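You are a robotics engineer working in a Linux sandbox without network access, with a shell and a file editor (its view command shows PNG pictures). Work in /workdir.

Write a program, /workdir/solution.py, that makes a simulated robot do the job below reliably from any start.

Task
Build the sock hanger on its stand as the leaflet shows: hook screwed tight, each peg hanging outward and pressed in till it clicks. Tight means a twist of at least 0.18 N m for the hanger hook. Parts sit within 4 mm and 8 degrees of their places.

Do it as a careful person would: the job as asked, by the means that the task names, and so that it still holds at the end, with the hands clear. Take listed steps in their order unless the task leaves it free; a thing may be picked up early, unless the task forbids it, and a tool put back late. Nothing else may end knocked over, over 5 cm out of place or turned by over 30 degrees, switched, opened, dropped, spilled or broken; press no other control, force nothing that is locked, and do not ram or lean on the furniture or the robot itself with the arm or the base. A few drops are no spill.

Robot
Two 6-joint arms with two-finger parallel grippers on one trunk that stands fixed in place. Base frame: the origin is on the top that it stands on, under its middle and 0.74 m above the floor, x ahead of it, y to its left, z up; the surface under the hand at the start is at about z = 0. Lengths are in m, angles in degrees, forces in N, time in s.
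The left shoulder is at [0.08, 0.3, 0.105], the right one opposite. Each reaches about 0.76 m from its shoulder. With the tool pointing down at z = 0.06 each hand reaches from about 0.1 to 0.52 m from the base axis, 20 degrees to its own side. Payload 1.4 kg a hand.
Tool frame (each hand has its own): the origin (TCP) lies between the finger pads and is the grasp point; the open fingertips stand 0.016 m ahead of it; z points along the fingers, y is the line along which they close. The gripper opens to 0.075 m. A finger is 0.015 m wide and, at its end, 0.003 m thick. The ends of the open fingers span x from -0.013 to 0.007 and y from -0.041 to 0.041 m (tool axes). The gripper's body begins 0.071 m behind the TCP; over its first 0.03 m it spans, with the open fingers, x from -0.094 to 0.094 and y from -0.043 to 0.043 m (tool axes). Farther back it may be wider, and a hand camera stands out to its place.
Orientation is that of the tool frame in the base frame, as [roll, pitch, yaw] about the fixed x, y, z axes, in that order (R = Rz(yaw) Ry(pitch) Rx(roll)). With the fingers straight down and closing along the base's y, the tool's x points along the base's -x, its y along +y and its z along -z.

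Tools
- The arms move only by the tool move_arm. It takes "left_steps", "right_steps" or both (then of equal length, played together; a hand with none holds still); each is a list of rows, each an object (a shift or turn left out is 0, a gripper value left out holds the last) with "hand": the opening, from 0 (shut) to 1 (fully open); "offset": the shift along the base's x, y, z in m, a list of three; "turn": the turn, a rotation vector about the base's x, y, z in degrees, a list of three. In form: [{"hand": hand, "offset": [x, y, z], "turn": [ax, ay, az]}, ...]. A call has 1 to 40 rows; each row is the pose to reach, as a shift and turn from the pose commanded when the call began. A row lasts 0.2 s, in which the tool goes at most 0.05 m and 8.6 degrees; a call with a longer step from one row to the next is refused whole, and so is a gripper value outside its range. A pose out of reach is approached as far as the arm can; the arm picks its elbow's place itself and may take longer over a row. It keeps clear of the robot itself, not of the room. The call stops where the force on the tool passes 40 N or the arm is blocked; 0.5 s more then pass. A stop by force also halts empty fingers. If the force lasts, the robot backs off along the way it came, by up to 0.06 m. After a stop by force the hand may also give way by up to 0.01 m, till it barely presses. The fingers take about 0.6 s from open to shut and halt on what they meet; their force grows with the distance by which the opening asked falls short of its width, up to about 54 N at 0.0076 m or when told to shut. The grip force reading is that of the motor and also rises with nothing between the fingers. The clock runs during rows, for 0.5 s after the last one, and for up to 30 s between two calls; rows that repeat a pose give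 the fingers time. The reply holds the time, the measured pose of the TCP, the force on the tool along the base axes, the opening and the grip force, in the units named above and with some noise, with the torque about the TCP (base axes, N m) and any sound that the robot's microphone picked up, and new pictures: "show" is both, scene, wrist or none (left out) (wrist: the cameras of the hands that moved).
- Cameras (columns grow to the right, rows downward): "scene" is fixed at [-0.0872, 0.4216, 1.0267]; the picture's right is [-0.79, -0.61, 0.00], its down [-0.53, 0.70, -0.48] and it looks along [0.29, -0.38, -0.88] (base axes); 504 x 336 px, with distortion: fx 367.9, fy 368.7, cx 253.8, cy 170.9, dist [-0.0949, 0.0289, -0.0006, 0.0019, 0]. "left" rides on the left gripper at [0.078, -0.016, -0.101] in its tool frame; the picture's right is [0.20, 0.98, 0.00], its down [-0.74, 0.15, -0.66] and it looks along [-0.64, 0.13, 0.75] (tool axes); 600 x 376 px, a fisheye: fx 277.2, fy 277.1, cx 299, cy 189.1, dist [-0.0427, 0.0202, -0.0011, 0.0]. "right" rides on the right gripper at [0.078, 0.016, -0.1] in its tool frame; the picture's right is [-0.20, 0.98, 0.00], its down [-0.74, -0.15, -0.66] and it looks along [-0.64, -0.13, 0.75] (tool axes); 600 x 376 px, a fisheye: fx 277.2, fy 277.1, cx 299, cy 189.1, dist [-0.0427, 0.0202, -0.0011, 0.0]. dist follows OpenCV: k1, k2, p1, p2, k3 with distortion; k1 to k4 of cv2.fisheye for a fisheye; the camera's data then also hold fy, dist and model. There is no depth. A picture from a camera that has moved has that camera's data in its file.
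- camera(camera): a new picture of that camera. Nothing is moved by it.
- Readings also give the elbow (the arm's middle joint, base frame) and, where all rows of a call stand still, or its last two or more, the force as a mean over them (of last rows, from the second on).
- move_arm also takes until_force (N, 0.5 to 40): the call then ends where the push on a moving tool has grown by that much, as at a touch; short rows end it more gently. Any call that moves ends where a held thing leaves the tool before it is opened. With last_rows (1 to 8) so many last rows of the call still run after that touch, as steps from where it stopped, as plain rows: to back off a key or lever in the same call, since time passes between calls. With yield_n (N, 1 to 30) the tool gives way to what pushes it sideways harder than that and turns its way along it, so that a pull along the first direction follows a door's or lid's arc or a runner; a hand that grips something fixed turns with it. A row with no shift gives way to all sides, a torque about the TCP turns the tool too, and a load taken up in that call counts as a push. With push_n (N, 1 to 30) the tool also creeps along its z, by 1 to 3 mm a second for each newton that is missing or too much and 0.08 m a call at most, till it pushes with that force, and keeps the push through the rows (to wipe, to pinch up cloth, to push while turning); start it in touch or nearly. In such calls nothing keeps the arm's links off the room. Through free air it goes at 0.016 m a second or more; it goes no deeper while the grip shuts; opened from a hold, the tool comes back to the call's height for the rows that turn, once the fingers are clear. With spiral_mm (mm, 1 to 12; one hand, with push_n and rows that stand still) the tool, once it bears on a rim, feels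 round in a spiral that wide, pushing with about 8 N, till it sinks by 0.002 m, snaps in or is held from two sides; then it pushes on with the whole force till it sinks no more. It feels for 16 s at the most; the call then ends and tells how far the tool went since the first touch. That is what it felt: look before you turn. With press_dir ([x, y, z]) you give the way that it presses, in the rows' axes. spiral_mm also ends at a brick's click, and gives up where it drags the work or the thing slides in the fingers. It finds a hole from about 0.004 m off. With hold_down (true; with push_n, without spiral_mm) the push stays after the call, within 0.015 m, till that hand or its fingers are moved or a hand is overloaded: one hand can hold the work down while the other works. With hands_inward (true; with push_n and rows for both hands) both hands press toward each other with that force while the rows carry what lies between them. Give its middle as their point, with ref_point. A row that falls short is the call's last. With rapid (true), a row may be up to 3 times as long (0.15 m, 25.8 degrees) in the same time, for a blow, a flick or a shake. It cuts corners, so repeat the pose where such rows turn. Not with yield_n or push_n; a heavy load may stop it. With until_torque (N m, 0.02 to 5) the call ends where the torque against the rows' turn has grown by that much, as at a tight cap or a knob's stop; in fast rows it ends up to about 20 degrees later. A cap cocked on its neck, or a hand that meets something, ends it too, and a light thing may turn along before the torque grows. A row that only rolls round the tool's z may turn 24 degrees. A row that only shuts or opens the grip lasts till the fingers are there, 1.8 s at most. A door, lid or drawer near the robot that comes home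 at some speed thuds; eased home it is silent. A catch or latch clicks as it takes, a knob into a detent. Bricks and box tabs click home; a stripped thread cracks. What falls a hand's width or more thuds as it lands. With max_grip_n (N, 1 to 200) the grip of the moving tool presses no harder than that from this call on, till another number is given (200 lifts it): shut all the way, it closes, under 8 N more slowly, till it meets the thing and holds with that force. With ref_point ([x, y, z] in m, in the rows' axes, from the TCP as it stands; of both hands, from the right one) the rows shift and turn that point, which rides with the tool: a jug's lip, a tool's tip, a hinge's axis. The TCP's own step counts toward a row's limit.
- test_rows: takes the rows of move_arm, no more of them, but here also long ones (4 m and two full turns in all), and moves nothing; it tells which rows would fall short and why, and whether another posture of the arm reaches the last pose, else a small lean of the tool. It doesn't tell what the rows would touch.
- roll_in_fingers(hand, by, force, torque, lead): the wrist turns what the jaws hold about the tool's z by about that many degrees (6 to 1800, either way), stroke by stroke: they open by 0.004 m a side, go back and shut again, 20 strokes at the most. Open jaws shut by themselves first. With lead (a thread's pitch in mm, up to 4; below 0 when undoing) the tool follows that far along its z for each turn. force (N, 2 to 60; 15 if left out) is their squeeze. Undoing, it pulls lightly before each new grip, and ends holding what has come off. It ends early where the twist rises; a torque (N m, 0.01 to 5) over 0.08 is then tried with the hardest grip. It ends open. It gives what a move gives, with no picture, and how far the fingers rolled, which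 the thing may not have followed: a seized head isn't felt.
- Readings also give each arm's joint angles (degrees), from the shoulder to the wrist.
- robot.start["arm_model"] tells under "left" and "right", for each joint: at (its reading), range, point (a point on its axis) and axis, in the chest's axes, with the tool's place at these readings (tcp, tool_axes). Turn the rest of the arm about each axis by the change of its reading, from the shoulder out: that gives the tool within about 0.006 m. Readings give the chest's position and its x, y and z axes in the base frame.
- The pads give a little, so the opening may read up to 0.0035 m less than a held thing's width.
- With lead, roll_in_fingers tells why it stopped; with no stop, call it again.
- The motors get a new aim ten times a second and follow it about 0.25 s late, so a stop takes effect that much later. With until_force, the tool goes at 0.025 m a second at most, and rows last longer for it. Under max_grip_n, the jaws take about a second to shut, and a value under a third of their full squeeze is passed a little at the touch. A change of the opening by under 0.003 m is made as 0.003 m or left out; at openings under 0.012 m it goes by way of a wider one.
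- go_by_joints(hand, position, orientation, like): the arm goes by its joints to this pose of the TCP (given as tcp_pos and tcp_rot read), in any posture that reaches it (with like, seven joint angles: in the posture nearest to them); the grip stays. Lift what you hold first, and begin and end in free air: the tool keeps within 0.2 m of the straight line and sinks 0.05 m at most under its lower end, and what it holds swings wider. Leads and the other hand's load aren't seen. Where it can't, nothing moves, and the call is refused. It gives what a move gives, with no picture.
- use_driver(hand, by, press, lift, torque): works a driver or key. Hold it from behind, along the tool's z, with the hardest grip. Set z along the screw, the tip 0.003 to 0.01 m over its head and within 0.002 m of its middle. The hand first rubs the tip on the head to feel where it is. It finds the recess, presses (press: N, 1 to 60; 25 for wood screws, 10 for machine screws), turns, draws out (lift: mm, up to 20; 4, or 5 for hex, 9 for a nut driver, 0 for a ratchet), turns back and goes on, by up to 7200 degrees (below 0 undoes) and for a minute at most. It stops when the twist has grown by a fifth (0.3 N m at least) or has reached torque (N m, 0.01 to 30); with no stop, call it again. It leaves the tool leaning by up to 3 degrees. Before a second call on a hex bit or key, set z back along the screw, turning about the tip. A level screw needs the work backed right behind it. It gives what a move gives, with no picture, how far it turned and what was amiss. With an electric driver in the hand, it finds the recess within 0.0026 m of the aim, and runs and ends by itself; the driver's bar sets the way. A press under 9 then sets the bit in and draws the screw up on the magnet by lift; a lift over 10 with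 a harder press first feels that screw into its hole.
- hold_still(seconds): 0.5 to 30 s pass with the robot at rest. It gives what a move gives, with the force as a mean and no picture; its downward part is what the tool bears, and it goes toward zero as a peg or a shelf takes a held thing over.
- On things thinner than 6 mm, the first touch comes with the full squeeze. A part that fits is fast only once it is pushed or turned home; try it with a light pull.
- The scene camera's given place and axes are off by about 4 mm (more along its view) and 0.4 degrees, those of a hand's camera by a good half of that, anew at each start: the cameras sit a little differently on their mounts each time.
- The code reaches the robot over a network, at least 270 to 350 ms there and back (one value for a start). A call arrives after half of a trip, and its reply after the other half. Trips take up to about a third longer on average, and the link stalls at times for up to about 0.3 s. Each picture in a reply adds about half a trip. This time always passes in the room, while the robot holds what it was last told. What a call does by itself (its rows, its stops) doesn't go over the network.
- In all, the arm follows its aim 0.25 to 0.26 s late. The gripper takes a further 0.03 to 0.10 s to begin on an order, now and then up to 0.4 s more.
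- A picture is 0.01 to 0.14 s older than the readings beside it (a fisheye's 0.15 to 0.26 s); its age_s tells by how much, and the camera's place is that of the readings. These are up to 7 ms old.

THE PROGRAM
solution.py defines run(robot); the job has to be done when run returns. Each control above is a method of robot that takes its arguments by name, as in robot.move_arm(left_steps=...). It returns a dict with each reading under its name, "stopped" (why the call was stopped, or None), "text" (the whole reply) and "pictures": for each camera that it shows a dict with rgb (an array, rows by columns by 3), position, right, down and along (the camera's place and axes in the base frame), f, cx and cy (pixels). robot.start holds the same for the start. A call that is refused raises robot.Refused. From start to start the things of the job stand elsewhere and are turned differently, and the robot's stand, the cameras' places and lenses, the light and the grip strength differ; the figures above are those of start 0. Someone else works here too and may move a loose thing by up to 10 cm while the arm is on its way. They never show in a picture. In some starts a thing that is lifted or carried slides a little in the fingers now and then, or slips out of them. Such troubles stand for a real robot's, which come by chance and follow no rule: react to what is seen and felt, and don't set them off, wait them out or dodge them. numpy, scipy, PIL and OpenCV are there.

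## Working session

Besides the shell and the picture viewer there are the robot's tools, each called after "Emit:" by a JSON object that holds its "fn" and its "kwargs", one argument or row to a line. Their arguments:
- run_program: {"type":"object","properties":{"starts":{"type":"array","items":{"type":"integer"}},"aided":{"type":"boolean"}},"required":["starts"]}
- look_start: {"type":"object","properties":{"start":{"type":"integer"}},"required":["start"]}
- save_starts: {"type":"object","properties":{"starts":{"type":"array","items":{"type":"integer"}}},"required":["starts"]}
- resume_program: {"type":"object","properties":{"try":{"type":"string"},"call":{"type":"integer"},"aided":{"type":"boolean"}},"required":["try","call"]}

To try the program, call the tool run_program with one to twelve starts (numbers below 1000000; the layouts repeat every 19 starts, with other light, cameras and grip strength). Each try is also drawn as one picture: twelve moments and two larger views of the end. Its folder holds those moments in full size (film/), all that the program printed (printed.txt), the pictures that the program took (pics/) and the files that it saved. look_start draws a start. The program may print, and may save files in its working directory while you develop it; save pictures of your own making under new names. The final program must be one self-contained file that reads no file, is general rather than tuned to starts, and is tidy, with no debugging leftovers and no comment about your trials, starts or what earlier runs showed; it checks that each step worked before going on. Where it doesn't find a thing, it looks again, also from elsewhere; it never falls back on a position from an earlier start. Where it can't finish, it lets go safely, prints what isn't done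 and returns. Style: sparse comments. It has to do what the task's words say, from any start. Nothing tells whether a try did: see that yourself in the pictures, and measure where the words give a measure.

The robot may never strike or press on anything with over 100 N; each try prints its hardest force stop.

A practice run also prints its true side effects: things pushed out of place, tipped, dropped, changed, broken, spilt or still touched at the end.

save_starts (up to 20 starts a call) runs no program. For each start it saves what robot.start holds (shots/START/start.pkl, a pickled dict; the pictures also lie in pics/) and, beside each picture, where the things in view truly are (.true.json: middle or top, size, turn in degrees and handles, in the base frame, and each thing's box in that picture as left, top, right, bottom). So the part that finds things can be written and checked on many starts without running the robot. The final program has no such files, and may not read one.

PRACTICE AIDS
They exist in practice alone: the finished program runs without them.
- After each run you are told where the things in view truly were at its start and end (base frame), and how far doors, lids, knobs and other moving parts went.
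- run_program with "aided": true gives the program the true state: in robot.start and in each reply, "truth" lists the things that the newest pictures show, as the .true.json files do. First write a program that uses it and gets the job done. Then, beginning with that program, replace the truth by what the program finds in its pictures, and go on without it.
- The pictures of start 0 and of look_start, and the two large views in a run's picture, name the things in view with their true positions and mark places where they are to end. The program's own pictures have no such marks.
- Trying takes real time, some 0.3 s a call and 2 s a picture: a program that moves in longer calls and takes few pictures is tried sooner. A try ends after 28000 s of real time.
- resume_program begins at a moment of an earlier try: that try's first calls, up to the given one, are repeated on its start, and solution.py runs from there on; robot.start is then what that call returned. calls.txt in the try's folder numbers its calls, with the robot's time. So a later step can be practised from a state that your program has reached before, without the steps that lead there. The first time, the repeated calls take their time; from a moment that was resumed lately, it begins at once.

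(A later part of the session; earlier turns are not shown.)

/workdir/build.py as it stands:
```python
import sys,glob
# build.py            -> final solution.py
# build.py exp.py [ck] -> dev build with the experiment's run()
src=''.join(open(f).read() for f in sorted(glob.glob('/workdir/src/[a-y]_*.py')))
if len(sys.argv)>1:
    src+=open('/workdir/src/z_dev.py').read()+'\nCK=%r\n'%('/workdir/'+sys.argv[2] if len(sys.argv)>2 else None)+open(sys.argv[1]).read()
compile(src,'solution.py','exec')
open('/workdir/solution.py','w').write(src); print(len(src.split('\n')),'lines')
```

```bash
cd /workdir && python3 build.py && python3 undef.py; wc solution.py; grep -n -i -E "log\(|open\(|pickle|imwrite|truth|start ?[0-9]|trial[s ]|debug|run [0-9]" solution.py | head -20; cat src/a_geom.py src/b_shape.py src/c_view.py
```

```text
2547 lines
undefined set()
unknown attrs set()
unused {'run'}
  2546  16093 124371 solution.py
356:            r, g, b = np.log(self.soft + 6).transpose(2, 0, 1)
524:        trial = free.T @ free.pivot @ batch_poses(D) @ inv(free.pivot)
528:            M = inv(trial) @ body.T if free is eye else trial if body.held else inv(eye.T) @ trial
1250:        r, g, b = np.log(view.sample(view.soft, uv) + 6).transpose(2, 0, 1)
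1350:            trials, rests = [], self.rests(kind)
1361:                    trials.append((search(view, eye, [body], body, count=40, rounds=3, blur=max(2.0, 0.004 / pixel)), thing, body))
1362:            trials = sorted(trials, key=lambda t: -t[0])[:4 + len(rests)]
1368:                        trials.append((search(view, eye, [body], body, blockers, blur=8), thing, body))
1369:            for _, thing, body in trials:
1657:            trial = copy.copy(body)
"""Builds the sock hanger on its stand: hub, arms, cover, hook, pegs.

Edge models of the parts are fitted to the pictures. The same fits teach each hand where it truly is.
"""
import contextlib
import copy
import itertools
import math

import cv2
import numpy as np
from scipy.linalg import block_diag
from scipy.optimize import linear_sum_assignment
from scipy.sparse.csgraph import dijkstra
from scipy.spatial import ConvexHull
from scipy.spatial.distance import cdist
from scipy.spatial.transform import Rotation

MM = 0.001
DEG = math.pi / 180
UP = np.array([0.0, 0.0, 1.0])
HANDS = ("left", "right")
norm = np.linalg.norm
inv = np.linalg.inv


# ---------------------------------------------------------------- poses

def rot(v):
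    return cv2.Rodrigues(np.array(v, float))[0]


def rotvec(R):
    return Rotation.from_matrix(R[:3, :3]).as_rotvec()


def pose(p=(0, 0, 0), R=None):
    T = np.eye(4)
    T[:3, 3] = p
    if R is not None:
        T[:3, :3] = R
    return T


def flat(x, y, z, yaw=0.0):
    return pose((x, y, z), rot((0, 0, yaw)))


def shift(x, y, z):
    return pose((x, y, z))


def raised(T, dz):
    return shift(0, 0, dz) @ T


def swung(T, centre, angle):
    return pose(centre) @ flat(0, 0, 0, angle) @ pose(-centre) @ T


def apply(T, P):
    return np.asarray(P) @ T[:3, :3].T + T[:3, 3]


def nudge(T, d):
    return T @ pose(d[:3], rot(d[3:]))


def between(A, B):
    D = inv(A) @ B
    return np.r_[D[:3, 3], rotvec(D)]


def blend(A, B, s):
    R = rot(s * rotvec(B[:3, :3] @ A[:3, :3].T)) @ A[:3, :3]
    return pose(A[:3, 3] + s * (B[:3, 3] - A[:3, 3]), R)


def yaw_of(T):
    return math.atan2(T[1, 0], T[0, 0])


def heading_of(T):
    """Of a tool: the level direction from its camera to its fingers."""
    return math.atan2(-T[0, 1], T[1, 1])


def tilt_of(T):
    return math.acos(min(1.0, max(-1.0, T[2, 2])))


def wrap(a, period=2 * math.pi):
    return (a + period / 2) % period - period / 2


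def square_up(R):
    u, _, vt = np.linalg.svd(np.array(R, float))
    return u @ vt


def aim(heading, tilt=0.0):
    """Tool axes with the camera behind the fingers along the heading, and the fingers leaning ahead."""
    return rot((0, 0, heading)) @ rot((0, -tilt, 0)) @ np.diag([-1.0, 1.0, -1.0])


# ---------------------------------------------------------------- shapes

def circle(r, n=24, at=(0, 0), phase=0.0):
    a = phase + np.arange(n) * 2 * math.pi / n
    return np.c_[at[0] + r * np.cos(a), at[1] + r * np.sin(a)]


def rect(x0, x1, y0, y1):
    return np.array([[x0, y0], [x1, y0], [x1, y1], [x0, y1]], float)


def square(half, x=0.0):
    return rect(x - half, x + half, -half, half)


class Shape:
    """Edge samples (for fitting) and convex solids (for hiding) of a part. Built in mm, kept in m."""

    def __init__(self, colour, step=2.0):
        self.colour, self.step = colour, step
        self.rows, self.solids, self.corners = [], [], []

    def edge(self, a, b, n1, n2, smooth=False, T=None, count=None):
        a, b, n1, n2 = (np.array(v, float) for v in (a, b, n1, n2))
        if T is not None:
            a, b, n1, n2 = apply(T, a), apply(T, b), T[:3, :3] @ n1, T[:3, :3] @ n2
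        length = norm(b - a)
        count = count or max(1, int(round(length, 1) / self.step + 0.317))
        for s in (np.arange(count) + 0.5) / count:
            self.rows.append(np.r_[(a + s * (b - a)) * MM, (b - a) / length, n1, n2, smooth])

    def prism(self, poly, z0, z1, smooth=False, T=None, edges="tbs", solid=True, hole=False):
        poly = np.array(poly, float)
        d = np.roll(poly, -1, 0) - poly
        out = np.c_[d[:, 1], -d[:, 0], np.zeros(len(d))] / norm(d, axis=1)[:, None]
        side = -out if hole else out
        for i, (a, b) in enumerate(zip(poly, np.roll(poly, -1, 0))):
            if "t" in edges:
                self.edge((*a, z1), (*b, z1), UP, side[i], T=T)
            if "b" in edges:
                self.edge((*a, z0), (*b, z0), -UP, side[i], T=T)
            if "s" in edges:
                self.edge((*a, z0), (*a, z1), side[i - 1], side[i], smooth, T)
        if solid and not hole:
            A = np.vstack([out, UP, -UP])
            b = np.r_[(out[:, :2] * poly).sum(1), z1, -z0]
            V = np.vstack([np.c_[poly, np.full(len(poly), z)] for z in (z0, z1)])
            if T is not None:
                A = A @ T[:3, :3].T
                b, V = b + A @ T[:3, 3], apply(T, V)
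            self.solids.append((A, b * MM))
            self.corners.append(V * MM)

    def loft(self, sections, edges=True):
        """Joins outlines with the same number of corners, each listed round the same way."""
        sections = np.array(sections, float)
        for k, (lo, hi) in enumerate(zip(sections, sections[1:])):
            V = np.vstack([lo, hi])
            planes = np.unique(ConvexHull(V).equations.round(6), axis=0)
            self.solids.append((planes[:, :3], -planes[:, 3] * MM))
            self.corners.append(V * MM)
            side = np.cross(np.roll(hi, -1, 0) - lo, np.roll(lo, -1, 0) - hi)
            centres = (lo + hi + np.roll(lo + hi, -1, 0)) / 4
            side *= (np.sign(((centres - V.mean(0)) * side).sum(1)) / norm(side, axis=1))[:, None]
            end = (lo.mean(0) - hi.mean(0)) / norm(lo.mean(0) - hi.mean(0))
            for i in range(len(lo) if edges else 0):
                self.edge(lo[i], hi[i], side[i - 1], side[i])
                if k == 0:
                    self.edge(lo[i - 1], lo[i], side[i - 1], end)

    def cylinder(self, r, z0, z1, n=20, at=(0, 0), **kw):
        self.prism(circle(r, n, at), z0, z1, smooth=True, **kw)

    def wire(self, r, points):
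        for a, b in zip(np.array(points, float), np.array(points, float)[1:]):
            z = (b - a) / norm(b - a)
            self.cylinder(r, 0, norm(b - a), 12, T=pose(a, np.array([np.cross((0, 1, 0), z), (0, 1, 0), z]).T), edges="s")

    def done(self):
        M = np.array(self.rows)
        self.P, self.along, self.N1, self.N2 = (M[:, i:i + 3].copy() for i in (0, 3, 6, 9))
        self.smooth = M[:, 12] > 0
        self.A = np.vstack([s[0] for s in self.solids])
        self.b = np.concatenate([s[1] for s in self.solids])
        self.first = np.cumsum([0] + [len(s[1]) for s in self.solids[:-1]])
        V = np.vstack(self.corners)
        self.ribs = [np.vstack([C, (C + np.roll(C, 1, 0)) / 2, (C + np.roll(C, len(C) // 2, 0)) / 2]) for C in self.corners]
        self.middle = (V.min(0) + V.max(0)) / 2
        self.radius = norm(V - self.middle, axis=1).max()
        self.box = V.min(0), V.max(0)
        self.probes = np.vstack([V, self.P])
        self.probes = self.probes[np.unique(np.rint(self.probes / 0.003), axis=0, return_index=True)[1]]
        return self

    def resting(self, down):
        """Its pose on the table when it lies on that side of its hull which is the given way from its middle."""
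        V = np.vstack(self.corners)
        planes = ConvexHull(V).equations
        plane = planes[np.argmax(planes[:, :3] @ down / -(planes[:, :3] @ V.mean(0) + planes[:, 3]))]
        axis = np.cross(plane[:3], -UP) + (1e-9, 0, 0)
        return pose((0, 0, -plane[3]), rot(axis / norm(axis) * math.acos(np.clip(-plane[2], -1, 1))))

    def distance(self, P, cap):
        """About how far the nearest of the points is from this shape, up to the cap; below 0 if inside."""
        P = P[((P > self.box[0] - cap) & (P < self.box[1] + cap)).all(1)]
        if len(P) == 0:
            return cap
        return min(cap, float(np.maximum.reduceat(P @ self.A.T - self.b, self.first, axis=1).min()))

    def hides(self, eye, P, grow=-0.00015):
        """Which of the points lie behind this shape, seen from the eye (all in its own frame)."""
        D = P - eye
        s = np.clip((D @ (self.middle - eye)) / (D * D).sum(1), 0, 1)
        near = norm(eye + s[:, None] * D - self.middle, axis=1) < self.radius + max(grow, 0)
        hidden = np.zeros(len(P), bool)
        if near.any():
            den = (D[near] @ self.A.T).astype(np.float32)
            den[np.abs(den) < 1e-9] = 1e-9
            t = (self.b + grow - self.A @ eye).astype(np.float32) / den
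            enter = np.maximum.reduceat(np.where(den < 0, t, 0), self.first, axis=1)
            leave = np.minimum.reduceat(np.where(den > 0, t, 1), self.first, axis=1)
            hidden[near] = (np.maximum(enter, 0) < np.minimum(leave, 1)).any(1)
        return hidden

    def facing(self, eye):
        V = eye - self.P
        f1, f2 = (V * self.N1).sum(1) > 0, (V * self.N2).sum(1) > 0
        return np.where(self.smooth, f1 != f2, f1 | f2)


class Obstacles:
    """Placed shapes, walls at the two sides, and the balls of the other arm."""

    def __init__(self, placed, sides=(-9.0, 9.0), balls=np.array([[0.0, 0.0, 9.0, 0.0]])):
        self.placed, self.sides, self.balls = list(placed), sides, balls
        self.centres = np.array([apply(T, s.middle) for s, T in self.placed]).reshape(-1, 3)
        self.radii = np.array([s.radius for s, _ in self.placed])

    def off_walls(self, y):
        return min(np.min(y) - self.sides[0], self.sides[1] - np.max(y))

    def gap(self, placed, cap=0.02, enough=0.0):
        """The least distance of some placed shapes from these, up to the cap."""
        for a, A in placed:
            middle = apply(A, a.middle)
            if self.off_walls(middle[1]) < a.radius + cap:
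                cap = min(cap, self.off_walls(apply(A, a.probes)[:, 1]))
            for k in np.flatnonzero(norm(self.centres - middle, axis=1) < self.radii + a.radius + cap):
                b, B = self.placed[k]
                M = inv(A) @ B
                cap = b.distance(apply(inv(M), a.probes), a.distance(apply(M, b.probes), cap))
                if cap <= enough:
                    return cap
        return cap


def lowest(placed):
    return min((s.probes @ T[2, :3]).min() + T[2, 3] for s, T in placed)


# ---------------------------------------------------------------- pictures

HUES = ("blue", "teal", "yellow")


class View:
    """One picture with its lens; T is where its camera is read to be."""

    def __init__(self, pic):
        self.rgb = np.ascontiguousarray(pic["rgb"])
        self.T = pose(pic["position"], square_up(np.array([pic["right"], pic["down"], pic["along"]]).T))
        self.f = np.array([pic["f"], pic.get("fy", pic["f"])], float)
        self.c = np.array([pic["cx"], pic["cy"]], float)
        self.k = np.r_[np.array(pic.get("dist", []), float), np.zeros(5)][:5]
        self.fisheye = pic.get("model") == "fisheye"
        self.h, self.w = self.rgb.shape[:2]
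        self.soft = cv2.GaussianBlur(self.rgb.astype(np.float32), (0, 0), 0.7)
        self.free = np.zeros((self.h, self.w), np.uint8)
        self.free[2:-2, 2:-2] = 1
        if self.fisheye:
            v, u = np.mgrid[:self.h, :self.w]
            self.free[np.hypot(u - self.c[0], v - self.c[1]) > 0.48 * self.w] = 0
        self.cache = {}

    def project(self, X):
        k = self.k
        if self.fisheye:
            r = np.hypot(X[..., 0], X[..., 1]) + 1e-12
            th = np.minimum(np.arctan2(r, X[..., 2]), 1.6)
            t2 = th * th
            g = th * (1 + t2 * (k[0] + t2 * (k[1] + t2 * (k[2] + t2 * k[3])))) / r
            return X[..., :2] * g[..., None] * self.f + self.c
        z = np.maximum(X[..., 2], 1e-3)
        a, b = np.clip(X[..., 0] / z, -1.5, 1.5), np.clip(X[..., 1] / z, -1.5, 1.5)
        r2 = a * a + b * b
        g = 1 + r2 * (k[0] + r2 * (k[1] + r2 * k[4]))
        x = a * g + 2 * k[2] * a * b + k[3] * (r2 + 2 * a * a)
        y = b * g + k[2] * (r2 + 2 * b * b) + 2 * k[3] * a * b
        return np.stack([x, y], -1) * self.f + self.c

    def rays(self, uv):
        m = (np.atleast_2d(np.array(uv, float)) - self.c) / self.f
        k = self.k
        if self.fisheye:
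            rd = norm(m, axis=1) + 1e-12
            th = rd.copy()
            for _ in range(8):
                t2 = th * th
                th = rd / (1 + t2 * (k[0] + t2 * (k[1] + t2 * (k[2] + t2 * k[3]))))
            return np.c_[m * (np.sin(th) / rd)[:, None], np.cos(th)]
        x = m.copy()
        for _ in range(12):
            x += m - (self.project(np.c_[x, np.ones(len(x))]) - self.c) / self.f
        x = np.c_[x, np.ones(len(x))]
        return x / norm(x, axis=1)[:, None]

    def on_level(self, C, uv, z):
        d = self.rays(uv) @ C[:3, :3].T
        return C[:3, 3] + d * ((z - C[2, 3]) / np.minimum(d[:, 2], -0.05))[:, None]

    def sample(self, image, uv):
        m = np.ascontiguousarray(uv, np.float32)
        shape = m.shape[:-1]
        m = m.reshape(-1, 2)
        n = len(m)
        if n == 0:
            return np.zeros(shape + image.shape[2:], np.float32)
        m = np.vstack([m, np.zeros((-n % 512, 2), np.float32)]).reshape(-1, 512, 2)
        out = cv2.remap(image, m, None, cv2.INTER_LINEAR, borderMode=cv2.BORDER_REPLICATE)
        return out.reshape((-1,) + image.shape[2:])[:n].reshape(shape + image.shape[2:])

    def is_free(self, uv):
        u = np.clip(np.rint(uv[..., 0]), 0, self.w - 1).astype(int)
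        v = np.clip(np.rint(uv[..., 1]), 0, self.h - 1).astype(int)
        return self.free[v, u] > 0

    def cover(self, placed, grow=0):
        """The pixels that shapes (placed in the camera's frame) take up."""
        mask = np.zeros((self.h, self.w), np.uint8)
        for shape, T in placed:
            for ribs in shape.ribs:
                X = apply(T, ribs)
                X = X[X[:, 2] > (0.0 if self.fisheye else 0.05)]
                if len(X) > 2:
                    cv2.fillConvexPoly(mask, cv2.convexHull(np.rint(self.project(X) * 8).astype(np.int32)), 1, shift=3)
        return cv2.dilate(mask, np.ones((2 * grow + 1, 2 * grow + 1))) > 0

    def colour(self, name):
        """How much each pixel has the named colour, from 0 to 1."""
        if name not in self.cache:
            r, g, b = np.log(self.soft + 6).transpose(2, 0, 1)
            wood = (r - g > 0.1) & (g - b > 0.15) & (g - b < 0.6) & (self.free > 0)
            if name == "teal":
                m = np.minimum((g - r - 0.10) / 0.3, (g - b + 0.24) / 0.1)
            elif name == "blue":
                m = np.minimum((b - r - 0.15) / 0.3, (b - g - 0.14) / 0.1)
            elif name == "yellow":
                hue = g - b - 1.9 * (r - g)
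                hue -= np.median(hue[wood]) if wood.sum() > 2000 else -0.1
                m = np.minimum.reduce([(hue - 0.08) / 0.2, (g - b - 0.35) / 0.15, (r - g + 0.02) / 0.1])
            else:
                warm, level = (np.median(a[wood]) if wood.sum() > 2000 else a.mean() for a in (r - b, b))
                m = np.minimum.reduce([(warm - 0.12 - r + b) / 0.15, (b - level + 0.1) / 0.2, (r - b + 0.25) / 0.1])
            self.cache[name] = np.clip(m, 0, 1).astype(np.float32)
        return self.cache[name]

    def edge_pixels(self):
        if "edges" not in self.cache:
            I = 20 * np.sqrt(cv2.GaussianBlur(self.soft, (0, 0), 0.6) + 25)
            gx, gy = cv2.Sobel(I, cv2.CV_32F, 1, 0), cv2.Sobel(I, cv2.CV_32F, 0, 1)
            best = np.argmax(gx * gx + gy * gy, axis=2)[..., None]
            gx, gy = (np.take_along_axis(g, best, 2)[..., 0] for g in (gx, gy))
            on = cv2.Canny(gx.astype(np.int16), gy.astype(np.int16), 13, 22, L2gradient=True) > 0
            self.cache["edges"] = on, np.arctan2(gy, gx)
        return self.cache["edges"][0]

    def edge_distance(self, colour):
        """Distance to the nearest edge pixel, for each of eight edge directions, stacked in rows."""
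        if ("distance", colour) not in self.cache:
            on, angle = self.edge_pixels() & (self.free > 0), self.cache["edges"][1]
            if colour in HUES:
                on = on & (cv2.dilate(self.colour(colour), np.ones((3, 3))) > 0.5)
            maps = []
            for k in range(8):
                like = on & (np.abs(wrap(angle - k * math.pi / 8, math.pi)) < 20 * DEG)
                maps.append(np.minimum(cv2.distanceTransform((~like).astype(np.uint8), cv2.DIST_L2, 3), 40))
            self.cache["distance", colour] = np.vstack(maps)
        return self.cache["distance", colour]

    def edge_peaks(self, uv, normal, reach, colour):
        """For each point the strongest edges along its normal: offsets (px) and strengths (0 to 1)."""
        s = np.arange(-reach - 1.5, reach + 1.6, 0.5)
        line = uv[:, None] + s[None, :, None] * normal[:, None]
        tangent = np.c_[-normal[:, 1], normal[:, 0]][:, None]
        rows = [self.sample(self.soft, line + t * tangent) for t in (-1.2, 0, 1.2)]
        I = sum(rows) / 3
        level = (I[:, 2:] + I[:, :-2]).mean(2) / 2 + 25
        across = norm(I[:, 2:] - I[:, :-2], axis=2)
        sideways = norm(rows[2] - rows[0], axis=2)[:, 1:-1] / 2.4
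        size = across / np.sqrt(level * 100)
        mid, lo, hi = across[:, 1:-1], across[:, :-2], across[:, 2:]
        peak = (mid >= lo) & (mid > hi) & (mid > 1.3 * sideways[:, 1:-1]) & self.is_free(line[:, 2:-2])
        strength = np.clip((size[:, 1:-1] - 0.022) / 0.10, 0, 1) ** 0.7 * peak
        if colour in HUES:
            own = self.sample(self.colour(colour), line)
            own = np.pad(own, ((0, 0), (2, 2)), mode="edge")
            strength = strength * np.maximum(own[:, :-8], own[:, 8:])
        offset = s[2:-2] + 0.25 * (lo - hi) / np.minimum(lo - 2 * mid + hi, -1e-6)
        best = np.argsort(-strength, axis=1)[:, :4]
        return np.take_along_axis(offset, best, 1), np.take_along_axis(strength, best, 1)


def visible(view, shape, T, others=()):
    """Edge samples of a shape at T (camera frame) that show: indices, pixels and image normals."""
    Ti = inv(T)
    i = np.flatnonzero(shape.facing(Ti[:3, 3]))
    X = apply(T, shape.P[i])
    keep = view.is_free(view.project(X)) & (X[:, 2] > 0.005)
    i, X = i[keep], X[keep]
    keep = ~shape.hides(Ti[:3, 3], shape.P[i])
    centre = apply(T, shape.middle)
    for other, To in others:
        there = apply(To, other.middle)
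        s = min(1.0, max(0.0, there @ centre / (centre @ centre)))
        if keep.any() and norm(there - s * centre) < other.radius + shape.radius:
            Oi = inv(To)
            keep[keep] = ~other.hides(Oi[:3, 3], apply(Oi, X[keep]))
    i, X = i[keep], X[keep]
    uv = view.project(X)
    t = view.project(X + 1e-4 * shape.along[i] @ T[:3, :3].T) - uv
    length = norm(t, axis=1) + 1e-12
    keep = length > 0.25e-4 * view.f[0] / norm(X, axis=1)
    normal = np.c_[-t[:, 1], t[:, 0]] / length[:, None]
    return i[keep], uv[keep], normal[keep]
```

```bash
cd /workdir && cat src/d_fit.py src/e_parts.py src/f_chain.py
```

```text
# ---------------------------------------------------------------- fitting shapes to pictures

RANDOM = np.random.default_rng(1)
UNITS = np.array([MM, MM, MM, DEG, DEG, DEG])


def doubt(*sigma):
    return np.diag((np.array(sigma, float) * UNITS) ** 2)


class Body:
    """Shapes that move as one. T is in the base frame, or in the camera's if held; cov is its doubt at the pivot."""

    def __init__(self, shapes, T, cov=None, held=False, pivot=np.eye(4), weight=1.0):
        self.shapes = [(shapes, np.eye(4))] if isinstance(shapes, Shape) else list(shapes)
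        self.T, self.prior, self.cov, self.pivot = T.copy(), T.copy(), cov, pivot
        self.held, self.weight = held, weight
        self.score, self.seen, self.left = 0.0, 0, cov

    def moved(self, d):
        return nudge(self.T @ self.pivot, d) @ inv(self.pivot)

    def off(self):
        return between(self.prior @ self.pivot, self.T @ self.pivot)

    def placed(self, eye):
        T = self.T if self.held else inv(eye.T) @ self.T
        return [(s, T @ L) for s, L in self.shapes]


def edge_points(view, eye, bodies, blockers=()):
    """For each body and each of its shapes the visible samples: points, directions, pixels, normals, shape."""
    placed = [b.placed(eye) for b in list(bodies) + list(blockers)]
    everything = [p for group in placed for p in group]
    out = []
    for body, group in zip(bodies, placed):
        parts = []
        for (shape, L), here in zip(body.shapes, group):
            i, uv, normal = visible(view, shape, here[1], [p for p in everything if p is not here])
            if len(i):
                parts.append((apply(L, shape.P[i]), shape.along[i] @ L[:3, :3].T, uv, normal, shape))
        out.append(parts)
    return out


def batch_poses(D):
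    T = np.tile(np.eye(4), (len(D), 1, 1))
    T[:, :3, :3], T[:, :3, 3] = Rotation.from_rotvec(D[:, 3:]).as_matrix(), D[:, :3]
    return T


def nearness(view, M, P, along, colour, width):
    """For each of the poses M (camera frame), how many of the samples lie on like edges of the picture."""
    Rt = M[:, :3, :3].transpose(0, 2, 1).astype(np.float32)
    X = P.astype(np.float32) @ Rt + M[:, None, :3, 3].astype(np.float32)
    uv = view.project(X)
    t = view.project(X + 1e-3 * along.astype(np.float32) @ Rt) - uv
    layer = np.rint(np.arctan2(t[..., 0], -t[..., 1]) * 8 / math.pi).astype(int) % 8
    u = np.clip(np.rint(uv[..., 0]), 0, view.w - 1).astype(int)
    v = np.clip(np.rint(uv[..., 1]), 0, view.h - 1).astype(int)
    d = view.edge_distance(colour)[layer * view.h + v, u]
    return np.where(view.free[v, u] > 0, 1 / (1 + (d / width) ** 2), 0.35).sum(1)


def search(view, eye, bodies, free, blockers=(), cov=None, count=250, rounds=9, blur=6.0):
    """Moves one body, or the eye, within its doubt to where the shapes' edges lie on the picture's."""
    cov = free.cov if cov is None else cov
    spread, stiff = np.linalg.cholesky(cov), inv(cov)
    use = [b for b in bodies if b is free or (free is eye and not b.held)]
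    rest = [b for b in bodies if b not in use] + list(blockers)
    score = 0.0
    for k in range(rounds):
        if k % 3 == 0:
            found = [(b, p) for b, parts in zip(use, edge_points(view, eye, use, rest)) for p in parts]
            total = sum(len(p[0]) for _, p in found)
            if total < 8:
                return 0.0
            stride = 1 + total // 260
            found = [(b, p[0][::stride], p[1][::stride], p[4].colour) for b, p in found]
        D = RANDOM.standard_normal((count * (3 if k == 0 else 1), 6)) @ spread.T
        D[0] = 0
        trial = free.T @ free.pivot @ batch_poses(D) @ inv(free.pivot)
        width = blur * (1.3 / blur) ** (k / (rounds - 1))
        gain, n = 0.0, 0
        for body, P, along, colour in found:
            M = inv(trial) @ body.T if free is eye else trial if body.held else inv(eye.T) @ trial
            gain, n = gain + body.weight * nearness(view, M, P, along, colour, width), n + body.weight * len(P)
        away = free.off() + D
        best = np.argsort(0.003 * ((away @ stiff) * away).sum(1) - gain / n)[:max(8, count // 20)]
        free.T, score = trial[best[0]], gain[best[0]] / n
        E = D[best] - D[best[0]]
        spread = np.linalg.cholesky(0.55 * E.T @ E / len(E) + 0.2 * spread @ spread.T + 1e-14 * np.eye(6))
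    return score


def refine(view, eye, bodies, blockers=(), reaches=(4, 3, 2)):
    """Least squares on the edges, for the eye and every body that has a doubt. Sets their score, seen and left."""
    free = [b for b in [eye] + list(bodies) if b.cov is not None]
    slot = {id(b): slice(6 * k, 6 * k + 6) for k, b in enumerate(free)}
    stiff = block_diag(*[inv(b.cov) for b in free])
    for reach in reaches:
        groups = []
        for body, parts in zip(bodies, edge_points(view, eye, bodies, blockers)):
            body.score, body.seen = 0.0, sum(len(p[0]) for p in parts)
            if parts:
                peaks = [view.edge_peaks(p[2], p[3], reach, p[4].colour) for p in parts]
                groups.append([body] + [np.vstack([p[j] for p in parts]) for j in (0, 2, 3)]
                              + [np.vstack([p[j] for p in peaks]) for j in (0, 1)])
        for width in np.geomspace(0.7 * reach, max(0.7, 0.25 * reach), 4):
            H, g = stiff, -stiff @ np.concatenate([b.off() for b in free])
            for body, P, uv0, normal, offset, strength in groups:
                M = body.T if body.held else inv(eye.T) @ body.T
                X = apply(M, P)
                uv = view.project(X)
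                r = offset - ((uv - uv0) * normal).sum(1)[:, None]
                w = strength / (1 + (r / width) ** 2) ** 2
                pick = np.argmax(w, axis=1)[:, None]
                r, w, s = (np.take_along_axis(a, pick, 1)[:, 0] for a in (r, w, strength))
                body.score = float(np.mean(np.minimum(1, 2.5 * s) / (1 + (r / 0.9) ** 4)))
                slope = np.stack([((view.project(X + e) - uv) * normal).sum(1) for e in 1e-6 * np.eye(3)], 1) / 1e-6
                J = np.zeros((len(X), len(stiff)))
                for b, F, sign in ((body, M @ body.pivot, 1), (eye, eye.pivot, -1)):
                    if b.cov is not None and not (b is eye and body.held):
                        local = slope @ F[:3, :3]
                        J[:, slot[id(b)]] = sign * np.c_[local, np.cross(apply(inv(F), X), local)]
                w = w * body.weight * np.minimum(1, (0.16 / norm(X, axis=1)) ** 2)
                H, g = H + J.T @ (J * w[:, None]), g + J.T @ (w * r)
            step = np.linalg.solve(H, g)
            for b in free:
                b.T = b.moved(step[slot[id(b)]])
    cov = inv(H)
    for b in free:
        b.left = cov[slot[id(b)], slot[id(b)]]
    return sum(b.score * b.seen for b in bodies) / max(sum(b.seen for b in bodies), 1)


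# ---------------------------------------------------------------- the parts, as measured (mm)

SIDEWAYS = pose(R=rot((math.pi / 2, 0, 0)))
LEAFLET_SLOPE = 0.532


def arm_shape():
    """Origin under the round hole, x toward the head."""
    s = Shape("teal")
    s.prism(rect(-7.5, 82, -5.85, 5.85), 0, 11.6)
    s.prism(rect(82, 99.1, -8.6, 8.6), 0, 14.5)
    s.prism(square(3.5, 90.5), 0, 14.5, edges="tb", hole=True)
    s.prism(circle(2.85, 10), 0, 11.6, edges="tb", hole=True)
    return s.done()


def hub_shape():
    """Origin under the foot, x toward a pin."""
    s = Shape("blue")
    s.cylinder(14, 0, 14, edges="")
    s.cylinder(44.8, 14, 20, 64)
    s.cylinder(20, 20, 31.8, 40)
    s.cylinder(7.04, 31.8, 48.8, 16)
    s.cylinder(3.9, 48.8, 61, 12, edges="s")
    s.cylinder(3, 61, 62, 12, edges="t")
    for k in range(8):
        s.prism([[24.9, -3], [41.9, -10], [41.9, 10], [24.9, 3]], 20, 31.2, T=flat(0, 0, 0, (k + 0.5) * 45 * DEG))
        s.cylinder(1.3, 20, 28.9, 8, at=(30, 0), T=flat(0, 0, 0, k * 45 * DEG), edges="t")
    return s.done()


def cover_shape():
    s = Shape("blue")
    s.cylinder(44.8, 0, 3.8, 64)
    s.cylinder(13.7, 3.8, 18.3, 32)
    s.prism(circle(7.5, 20), 0, 18.3, edges="t", hole=True)
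    return s.done()


def hook_shape():
    """Origin under the cap, the ring in the x-z plane."""
    s = Shape("white")
    s.cylinder(13.05, 0, 13.8, 12)
    s.loft([np.c_[circle(r, 12), np.full(12, z)] for r, z in ((13.05, 13.8), (4, 21))], edges=False)
    ring = [(23.5 * math.cos(a), 0, 62.5 + 23.5 * math.sin(a)) for a in np.linspace(-40, 200, 9) * DEG]
    s.wire(4, [(0, 0, 21), (0, 0, 32)] + ring)
    return s.done()


def peg_shape():
    """Origin on the pin's axis under the block, x toward the clip."""
    s = Shape("yellow", 1.5)
    s.prism([[-6.9, 0], [12.8, 0], [12.05, 7.2], [-6.9, 7.2]], -5.88, 5.88, T=SIDEWAYS)
    s.prism(square(2.76), -10, 0)
    leg = np.array([[14.9, -18.7], [19.9, -18.7], [14.55, 15.4], [11.15, 15.4]])
    s.prism(leg, -5.83, 5.83, T=SIDEWAYS)
    s.prism(([42, 0] + leg * [-1, 1])[::-1], -5.83, 5.83, T=SIDEWAYS)
    s.prism([[14.1, -52], [27.9, -52], [27.1, -18.7], [14.9, -18.7]], -5.83, 5.83, T=SIDEWAYS)
    return s.done()


def stand_shape():
    s = Shape(None, 3.0)
    s.prism(square(69.9), 0, 12.6)
    s.prism(square(30), 12.6, 83.8)
    s.prism(square(15.7), 0, 83.8, edges="t", hole=True)
    outer, inner = (circle(r, 32, phase=-2.7 * DEG) for r in (94.4, 80.1))
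    s.prism(outer, 80, 89.7, smooth=True, solid=False)
    s.prism(inner, 80, 89.7, edges="tb", hole=True)
    for i in range(32):
        s.prism([inner[i - 1], outer[i - 1], outer[i], inner[i]], 80, 89.7, edges="")
    for k in range(4):
        s.prism(rect(30, 82, -8.9, 8.9), 68.2, 79.5, T=flat(0, 0, 0, k * 90 * DEG))
    return s.done()


def rack_shape():
    """Origin under the pin of the first peg, x as the pegs face."""
    s = Shape(None, 3.0)
    s.prism(rect(4.7, 109.1, -17, 250), 0, 7.7)
    for x in (0, 72):
        s.prism(rect(x + 7.1, x + 34.9, -14.7, 165.1), 7.7, 27.1)
    return s.done()


def leaflet_shape():
    """Origin in the middle of its lower edge, x toward its back."""
    s, lean, front = Shape(None, 8.0), pose(R=rot((0, math.atan(LEAFLET_SLOPE), 0))), (-1, 0, 0)
    s.prism(rect(0, 1, -211, 211), 0, 300, T=lean)
    for y in (-102, 0, 102):
        s.edge((0, y, 15), (0, y, 260), front, front, T=lean, count=16)
    s.edge((0, -195, 140), (0, 195, 140), front, front, T=lean, count=24)
    s.prism([[1, 0], [200, 0], [141, 264]], -211, 211, T=SIDEWAYS, edges="")
    return s.done()


def finger_shape(side):
    """In the tool's axes, with the gripping face at y = 0."""
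    s = Shape(None, 1.5)
    s.loft([[(near, side * back, z), (near, side * thick, z), (far, side * thin, z), (far, 0, z)]
            for z, near, far, back, thick, thin in
            ((14.8, 7, -5, 0, 2.7, 2.7), (-12.75, 7, -26.6, 0.66, 7.3, 2.7), (-50, 7, -45, 3.1, 22.8, 7.3))])
    return s.done()


def box_shape(*boxes):
    s = Shape(None, 4.0)
    for x0, x1, y0, y1, z0, z1 in boxes:
        s.prism(rect(x0, x1, y0, y1), z0, z1)
    return s.done()


ARM, HUB, COVER, HOOK, PEG = arm_shape(), hub_shape(), cover_shape(), hook_shape(), peg_shape()
STAND, RACK, LEAFLET = stand_shape(), rack_shape(), leaflet_shape()
PEGS_IN_RACK = [shift(0.072 * row, 0.05 * k, 0.0602) for row in range(2) for k in range(4)]
HOOK_ON_RACK = shift(0.057, 0.230, 0.008)
FINGERS = {side: finger_shape(side) for side in (1, -1)}
FINGER_BASES = {side: box_shape((-65, 7, *sorted((0, side * 23)), -62, -48), (-90, 7, *sorted((0, side * 23)), -72, -56))
                for side in (1, -1)}
WRIST = box_shape((-92, 7, -45, 45, -100, -62), (-78, -10, -34, 34, -220, -100))
CAMERA = box_shape((-15, 15, -15, 15, -26, 2))
CAMERA_ROD = box_shape((-15, 85, -22, 22, -128, -108))
LINK = box_shape((-40, 300, -38, 38, -38, 38))
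ROOM = box_shape((-30, 30, -30, 30, 0, 140))
POST = box_shape((-50, 50, -50, 50, 0, 150), (-40, 40, -105, 105, 0, 8))
MAST = box_shape((-45, 45, -45, 45, 0, 60), (-35, 35, -35, 35, 60, 600))


# ---------------------------------------------------------------- an arm's joints

# The robot refuses poses in which these balls meet: link, place on it, radius (mm).
BALLS = np.array([
    (0, 0, 0, 29, 45), (0, -3, 0, 65, 46), (1, -3, 0, 9, 57), (1, 25, 0, 6, 56), (1, 71, 0, 13, 51), (1, 111, 0, 6, 43),
    (1, 170, 0, 0, 44), (1, 215, 0, 0, 44), (1, 260, 0, 0, 56), (2, 26, 0, 56, 81), (2, 115, 0, 43, 44), (2, 168, 0, 26, 42),
    (2, 198, 0, 0, 43), (2, 257, 0, -10, 56), (3, 76, 0, 59, 41), (3, 69, 0, 8, 37), (4, -40, 0, -145, 32),
    (4, -75, 58, -57, 11), (4, -75, -58, -57, 11), (4, 0, 55, -56, 9), (4, 0, -55, -56, 9), (4, 89, 19, -108, 10),
    (4, 40, 3, -117, 8), (4, 2, 38, 8, 6), (4, 2, -38, 8, 6), (4, 0, 0, 8, 8)], float)


def apart(A, B):
    return float((cdist(A[:, :3], B[:, :3]) - A[:, 3:] - B[:, 3]).min())


def angle_about(axis, a, b):
    return math.atan2(axis @ np.cross(a, b), a @ b - (a @ axis) * (b @ axis))


class Chain:
    """A turning base, three pitch joints and two crossing wrist joints."""

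    def __init__(self, model, chest):
        self.use = use = [i for i, (lo, hi) in enumerate(model["range"]) if hi > lo]
        self.at = np.array(model["at"])[use] * DEG
        self.lo, self.hi = np.array(model["range"])[use].T * DEG
        self.point = np.array(model["point"])[use] + chest
        self.axis = np.array(model["axis"])[use]
        self.axis /= norm(self.axis, axis=1)[:, None]
        self.home = pose(np.array(model["tcp"]) + chest, square_up(np.array(model["tool_axes"]).T))
        self.wrist = self.point[5] + self.axis[5] * (self.axis[5] @ (self.point[4] - self.point[5]))
        self.base = self.point[0]
        bend = angle_about(self.axis[1], *np.diff(self.point[1:4], axis=0))
        self.lo[2] = max(self.lo[2], self.at[2] - bend + 16 * DEG)

    def frames(self, q):
        """The tool's pose, and each joint's place and axis."""
        M, points, axes = np.eye(4), [], []
        for p, a, turn in zip(self.point, self.axis, q - self.at):
            points.append(apply(M, p))
            axes.append(M[:3, :3] @ a)
            R = rot(a * turn)
            M = M @ pose(p - R @ p, R)
        return M @ self.home, np.array(points), np.array(axes)

    def tool(self, q):
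        return self.frames(q)[0]

    def wrist_at(self, T):
        return apply(T @ inv(self.home), self.wrist)

    def solve(self, T):
        """Joint angles for a pose, within their ranges or not; None if it is too far away."""
        p, a, n = self.point, self.axis, self.axis[1]
        M = T @ inv(self.home)
        first = angle_about(a[0], self.wrist - p[0], apply(M, self.wrist) - p[0])
        back = rot(-a[0] * first)
        R, wrist = back @ M[:3, :3], p[0] + back @ (apply(M, self.wrist) - p[0])
        roll = R @ a[5]
        pitch = angle_about(n, a[5], roll)
        P = rot(n * pitch)
        fifth = angle_about(a[4], a[5], P.T @ roll)
        sixth = angle_about(a[5], a[4], (P @ rot(a[4] * fifth)).T @ R @ a[4])
        upper, fore, span = p[2] - p[1], p[3] - p[2], wrist + P @ (p[3] - self.wrist) - p[1]
        bend = (span @ span - upper @ upper - fore @ fore) / (2 * norm(upper) * norm(fore))
        if not -0.99 < bend < 1.15:
            return None
        now = angle_about(n, upper, fore)
        third = math.copysign(math.acos(min(bend, 0.99)), now) - now
        second = angle_about(n, upper + rot(n * third) @ fore, span)
        q = self.at + [first, second, third, pitch - second - third, fifth, sixth]
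        middle = (self.lo + self.hi) / 2
        return middle + wrap(q - middle)

    def links(self, q):
        """Frames of the base, the upper arm, the forearm, the wrist and the tool."""
        T, points, axes = self.frames(q)
        joints, frames = [*points[1:4], self.wrist_at(T)], []
        for start, x in [(self.base * (1, 1, 0), np.cross(axes[1], UP))] + [(a, b - a) for a, b in zip(joints, joints[1:])]:
            frames.append(pose(start, np.array([x / norm(x), axes[1], np.cross(x / norm(x), axes[1])]).T))
        return np.array(frames + [T])

    def balls(self, q):
        F, local = self.links(q)[BALLS[:, 0].astype(int)], BALLS[:, 1:4] * (MM, -MM * np.sign(self.base[1]), MM)
        return np.c_[np.einsum("nij,nj->ni", F[:, :3, :3], local) + F[:, :3, 3], BALLS[:, 4] * MM]

    def room(self, q):
        """How far the joints are from the ends of their ranges, or from folding the gripper against the arm."""
        if q is None:
            return -math.pi
        room = float(min((q - self.lo).min(), (self.hi - q).min()))
        if room > -12 * DEG and q[2] > 115 * DEG:
            balls = self.balls(q)
            room = min(room, (apart(balls[:7], balls[16:]) - 0.001) * DEG / 0.0015)
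        return room
```

```bash
cd /workdir && cat src/j_plan.py src/l_choose.py
```

```text
# ---------------------------------------------------------------- planning

def parking(world, hand, azimuth=65):
    """The tool's pose with the arm folded up, high and pointing to its own side as far as the wall allows."""
    for way in np.arange(azimuth, -40, -5) * DEG * np.sign(hand.chain.base[1]):
        T = pose(hand.chain.base * [1, 1, 0] + rot(UP * way) @ (0.2, 0, 0.3), aim(way, 47 * DEG))
        if Obstacles([], world.sides).gap(hand.shapes(T, STROKE), 0.05) > 0.045:
            break
    return T


def obstacles(world, hand=None, but=(), parked=False):
    """All that stands about; for a hand also the other arm, as it is or as it will be parked."""
    placed = [(t.shape, t.T) for t in world.standing(but)] + [(MAST, np.eye(4))]
    placed += [(POST, pose((*h.chain.base[:2], 0))) for h in world.hands]
    if world.leaflet and world.leaflet not in but:
        placed.append((LEAFLET, world.leaflet.T @ shift(-0.007, 0, 0)))
    if hand is None:
        return Obstacles(placed, world.sides + [0.01, -0.01])
    T = parking(world, hand.mate) if parked else None
    return Obstacles(placed + hand.mate.links(T), world.sides + [0.01, -0.01], hand.mate.balls(T))


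def strain(hand, T, opening, around, rise, caution=1.0):
    """The cost of working at T and of rising straight from it; None if the arm can't or the hand would touch."""
    room = hand.room(T)
    if room < 4 * DEG * caution:
        return None
    room = min(room, hand.room(raised(T, rise)))
    shapes = hand.shapes(T, opening)
    if room < 2 * DEG * caution or lowest(shapes[2:]) < 0.005 + 0.003 * caution or lowest(shapes[:2]) < -0.004 + 0.002 * caution:
        return None
    gap = 0.012
    for dz in (0, rise / 2, rise):
        shapes = hand.shapes(raised(T, dz), opening)
        gap = min(around.gap(shapes[2:], gap + 0.003, 0.005) - 0.003, around.gap(shapes[:2], gap - 0.005, -0.002) + 0.005)
        if gap < 0.004 + 0.0016 * caution:
            return None
    if apart(hand.balls(T), around.balls) < 0.01 + 0.01 * caution:
        return None
    return 1.5 * max(0, 1 - room / (12 * DEG)) + 2 * (1 - gap / 0.012)


def lifted(hand, q, dz):
    """Joint angles that hold the tool higher, leaning it outward as far as that takes."""
    T, _, axes = hand.chain.frames(q)
    for lean in range(0, 61, 10):
        up = hand.chain.solve(pose(T[:3, 3] + dz * UP, rot(-axes[1] * lean * DEG) @ T[:3, :3]))
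        if hand.chain.room(up) > 2 * DEG:
            return up
    return None


def route(hand, goal, around, opening, margin, wary):
    """Joint angles to pass through from where the hand is to the goal, keeping clear of everything; or None."""
    def where(q):
        return hand.corrected(hand.chain.tool(q), q)[0]

    def clearance(T, need):
        shapes = hand.shapes(T, opening) + ([(hand.thing.shape, T @ hand.thing.T)] if hand.thing else [])
        return min(lowest(shapes), around.gap(shapes, need + 0.001, need - 0.001))

    def size(d):
        return norm(d * [0.4, 0.4, 0.35, 0.2, 0.2, 0.12], axis=-1)

    def passable(q):
        own = hand.chain.balls(q)
        if apart(own, around.balls) < berth or apart(own[:7], own[16:]) < fold or around.off_walls(own[8:17, 1]) < 0.04:
            return False
        T = where(q)
        need = min([margin] + [gap - 0.002 + 500 * margin ** 2 * norm(T[:3, 3] - E[:3, 3]) for E, gap in ends])
        return clearance(T, need) >= need

    def free(a, b):
        n = int(size(b - a) / 0.015) + 2
        return all(passable(a + (b - a) * k / n) for k in sorted(range(1, n), key=lambda k: -(k & -k)))

    nodes = [np.clip(hand.q, hand.chain.lo, hand.chain.hi), goal]
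    ends, own = [], [hand.chain.balls(q) for q in nodes]
    berth = min([margin + wary + 0.01] + [apart(b, around.balls) - 0.003 for b in own])
    fold = min([margin + wary] + [apart(b[:7], b[16:]) - 0.002 for b in own])
    for T in map(where, nodes):
        shapes = hand.shapes(T, opening) + ([(hand.thing.shape, T @ hand.thing.T)] if hand.thing else [])
        ends.append((T, min(lowest(shapes), around.gap(shapes, margin, -1))))
    checked = {}
    for batch in range(5):
        if batch == 0:
            more = [lifted(hand, nodes[0] + s * (goal - nodes[0]), dz) for s in (0, 0.5, 1) for dz in (0.03, 0.07, 0.12, 0.18)]
        else:
            more = [lifted(hand, nodes[0] + RANDOM.choice([0, 1, RANDOM.random()]) * (goal - nodes[0])
                           + RANDOM.standard_normal(6) * RANDOM.uniform(3, 15) * DEG, RANDOM.uniform(0, 0.16)) for _ in range(20)]
        nodes += [q for q in more if q is not None and passable(q)]
        Q = np.array(nodes)
        cost = size(Q[:, None] - Q[None]) + 0.01
        for (i, j), ok in checked.items():
            cost[i, j] = cost[j, i] = cost[i, j] * ok
        for _ in range(60):
            length, before = dijkstra(cost, indices=0, return_predecessors=True)
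            if np.isinf(length[1]):
                break
            path = [1]
            while path[-1]:
                path.append(before[path[-1]])
            for i, j in (sorted(pair) for pair in zip(path, path[1:])):
                if (i, j) not in checked:
                    checked[i, j] = free(nodes[i], nodes[j])
                if not checked[i, j]:
                    cost[i, j] = cost[j, i] = 0
                    break
            else:
                return [nodes[i] for i in path[::-1]]
    return None


# ---------------------------------------------------------------- choosing what goes where, and with which hand

DETOUR = 8.0


class Planner:
    """Costs of picking and placing one kind of part, in the world as it stands. Goals are (pose, cost) pairs."""

    def __init__(self, world, kind, caution=1.0):
        self.world, self.kind, self.caution, self.known = world, kind, caution, {}
        self.ways = [(hand, grasp) for grasp in kind.grasps for hand in world.hands]

    def cost(self, hand, grasp, T, rise, *but):
        if (hand, but) not in self.known:
            self.known[hand, but] = obstacles(self.world, hand, but, True)
        key = hand, grasp, but, T.tobytes()
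            c = strain(hand, T @ grasp.T, grasp.open, self.known[hand, but], rise, self.caution)
            self.known[key] = math.inf if c is None else c + 0.2 * abs(hand.chain.solve(T @ grasp.T)[5])

    def in_the_way(self, T):
        """The loose things that a part would touch as it is lowered to T."""
        if T.tobytes() not in self.known:
            path = [(self.kind.shape, raised(T, dz)) for dz in (0, 0.01, 0.02)]
            self.known[T.tobytes()] = {t for t in self.world.things if not t.built and t.hand is None
                                       and Obstacles([(t.shape, t.T)]).gap(path, 0.006) < 0.005 * self.caution}
        return self.known[T.tobytes()]

    def picking(self, hand, grasp, thing):
        if grasp.rough and grasp.rest[2, :3] @ thing.T[2, :3] < 0.9:
            return math.inf
        again = sum(h is hand and g.name[:2] == grasp.name[:2] for h, g in thing.tried)
        return self.cost(hand, grasp, thing.T, self.kind.lift, thing) + again ** 2

    def placing(self, hand, grasp, goals, thing, *gone):
        best, but = (math.inf, None), gone + (thing,) * int(thing.hand is None and thing.T[2, 3] > 0.065)
        for k, (T, extra) in enumerate(() if grasp.rough else goals):
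            if extra < best[0] and self.in_the_way(T) <= {thing}:
                best = min(best, (extra + self.cost(hand, grasp, T, self.kind.entry + 0.006, *but), k), key=lambda b: b[0])
        return best

    def direct(self, thing, goals, *gone):
        best = math.inf, None, None
        for hand, grasp in self.ways:
            if grasp.cost >= best[0]:
                break
            c = math.inf if grasp.rough else grasp.cost + self.picking(hand, grasp, thing)
            if c < best[0]:
                c += self.placing(hand, grasp, goals, thing, *gone)[0]
                best = min(best, (c, hand, grasp), key=lambda b: b[0])
        return best

    def best_ways(self, cost, count):
        found = []
        for hand, grasp in self.ways:
            if len(found) >= count and grasp.cost > sorted(f[0] for f in found)[count - 1]:
                break
            found.append((grasp.cost + cost(hand, grasp), hand, grasp))
        return sorted((f for f in found if f[0] < math.inf), key=lambda f: f[0])[:count]

    def spots(self, thing, rests):
        """Free places on the table, with room to fall over; the nearest to the way from the part to the stand first."""
        kind, start = self.kind, (thing.hand.T @ thing.T if thing.hand else thing.T)[:2, 3]
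        places = np.mgrid[0.12:0.5:0.035, -0.5:0.55:0.035].reshape(2, -1).T
        height = 2 * max(apply(rest, kind.shape.middle)[2] for rest in rests)
        places = places[norm(places - self.world.stand.T[:2, 3], axis=1) > 0.19 + height]
        length = norm(places - start, axis=1) + norm(places - self.world.stand.T[:2, 3], axis=1)
        around, room = obstacles(self.world, but=[thing]), max(0.025, height)
        for place in places[np.argsort(length)]:
            if around.gap([(ROOM, shift(*place, 0))], 0.01) > 0.001:
                for rest in rests:
                    centred = shift(*(apply(rest, kind.shape.middle) * [-1, -1, 0])) @ rest
                    for yaw in np.arange(0, max(kind.period, 0.1) if rest is kind.rests[0] else 6.2, 20 * DEG):
                        T = flat(*place, 0, yaw) @ centred
                        if around.gap([(kind.shape, T)], room + 0.001) > room:
                            yield T

    def relay(self, thing, firsts, seconds):
        """Where to set a part down so that it can be taken in one of the second ways."""
        best, found = (math.inf, None, None, None), 0

        def cheapest(ways, T):
            out = math.inf, None, None
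            for c, hand, grasp in ways:
                if c < out[0]:
                    out = min(out, (c + self.cost(hand, grasp, T, self.kind.lift, thing), hand, grasp), key=lambda b: b[0])
            return out

        for rest in self.kind.rests:
            ones, twos = ([w for w in ways if w[2].suits(rest)] for ways in (firsts, seconds))
            for T in itertools.islice(self.spots(thing, [rest]), 900 * bool(ones and twos)):
                second = cheapest(twos, T)[0]
                if second < best[0]:
                    first, hand, grasp = cheapest(ones, T)
                    found += first < math.inf
                    best = min(best, (first + second, hand, grasp, T), key=lambda b: b[0])
                found += 0.02 * (found > 0)
                if found > 20:
                    break
            if found:
                break
        return best[1:]

    def topple(self, thing, firsts):
        """Where to set an overturned arm on its edge, so that it falls on to the next side toward its bottom."""
        rest = ARMS.nearest_rest(thing.T)
        edges = [pose(R=rot((way * 55 * DEG, 0, 0))) @ rest for way in (1, -1)]
        for T in self.spots(thing, [raised(E, -lowest([(ARM, E)])) for E in edges if E[2, 2] > rest[2, 2]]):
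            for _, hand, grasp in firsts:
                if self.cost(hand, grasp, raised(T, 0.005), 0.02, thing) < 1.0:
                    return hand, grasp, T
        return None, None, None

    def detour(self, thing, firsts, goals):
        if self.kind is ARMS and tilt_of(thing.T) > 45 * DEG:
            return self.topple(thing, firsts)
        move = self.relay(thing, firsts, self.best_ways(lambda hand, grasp: self.placing(hand, grasp, goals, thing)[0], 16))
        if move[0] is None and all(grasp.rough for _, _, grasp in firsts):
            return self.relay(thing, firsts, [(grasp.cost, hand, grasp) for hand, grasp in self.ways if not grasp.rough])
        return move

    def shuffle(self, thing, slot, slots):
        """Which loosely seated peg to move on into an empty slot, so that a peg from afar can follow it into its own."""
        seated = {t.slot: t for t in self.world.of(self.kind, True) if not t.fast}
        moves, todo = {k: (self.direct(thing, slots[k], t)[0], None) for k, t in seated.items()}, set(seated) | {slot}
        moves[slot] = math.inf, None
        while True:
            here = min(todo, key=lambda k: moves[k][0])
            if here == slot or moves[here][0] == math.inf:
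                return moves[slot][1]
            todo.remove(here)
            for k in todo:
                cost, hand, grasp = self.direct(seated[here], slots[k], *[seated[k]] if k in seated else [])
                moves[k] = min(moves[k], (moves[here][0] + cost + 3, (seated[here], hand, grasp)), key=lambda m: m[0])

    def next_move(self, slots, empty, busy):
        """The part, hand, grasp and slot to go on with, and where to set the part down on the way, if need be."""
        things = self.world.of(self.kind, False)
        if not things:
            raise Trouble(f"a {self.kind.name} can't be found")
        plans = [[self.direct(t, slots[slot]) for slot in empty] for t in things]
        costs = np.minimum(DETOUR, [[p[0] for p in row] for row in plans])

        def urgency(pair):
            near = norm((things[pair[0]].middle() - self.world.stand.middle())[:2])
            return 100 * (costs[pair] >= DETOUR) + 0.3 * costs[pair] + 10 * min(near, 0.25) + (plans[pair[0]][pair[1]][1] is not busy)

        pairs = [(things[i], empty[j], *plans[i][j]) for i, j in sorted(zip(*linear_sum_assignment(costs)), key=urgency)]
        for thing, slot, cost, hand, grasp in pairs:
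            move = (thing, hand, grasp) if cost < 2 * DETOUR else self.shuffle(thing, slot, slots) if self.kind is PEGS else None
            if move:
                return *move, slot, None
        for thing, slot, *_ in pairs:
            firsts = self.best_ways(lambda hand, grasp: self.picking(hand, grasp, thing), 16)
            hand, grasp, spot = self.detour(thing, firsts, slots[slot])
            if hand:
                return thing, hand, grasp, slot, spot
        if self.caution > 0.5:
            return Planner(self.world, self.kind, 0.4).next_move(slots, empty, busy)
        for thing in things:
            if thing.sure <= GLIMPSED:
                raise Lost(thing, "was only glimpsed, where it can't be got at")
        raise Trouble(f"no way to get the next {self.kind.name} to its place")
```

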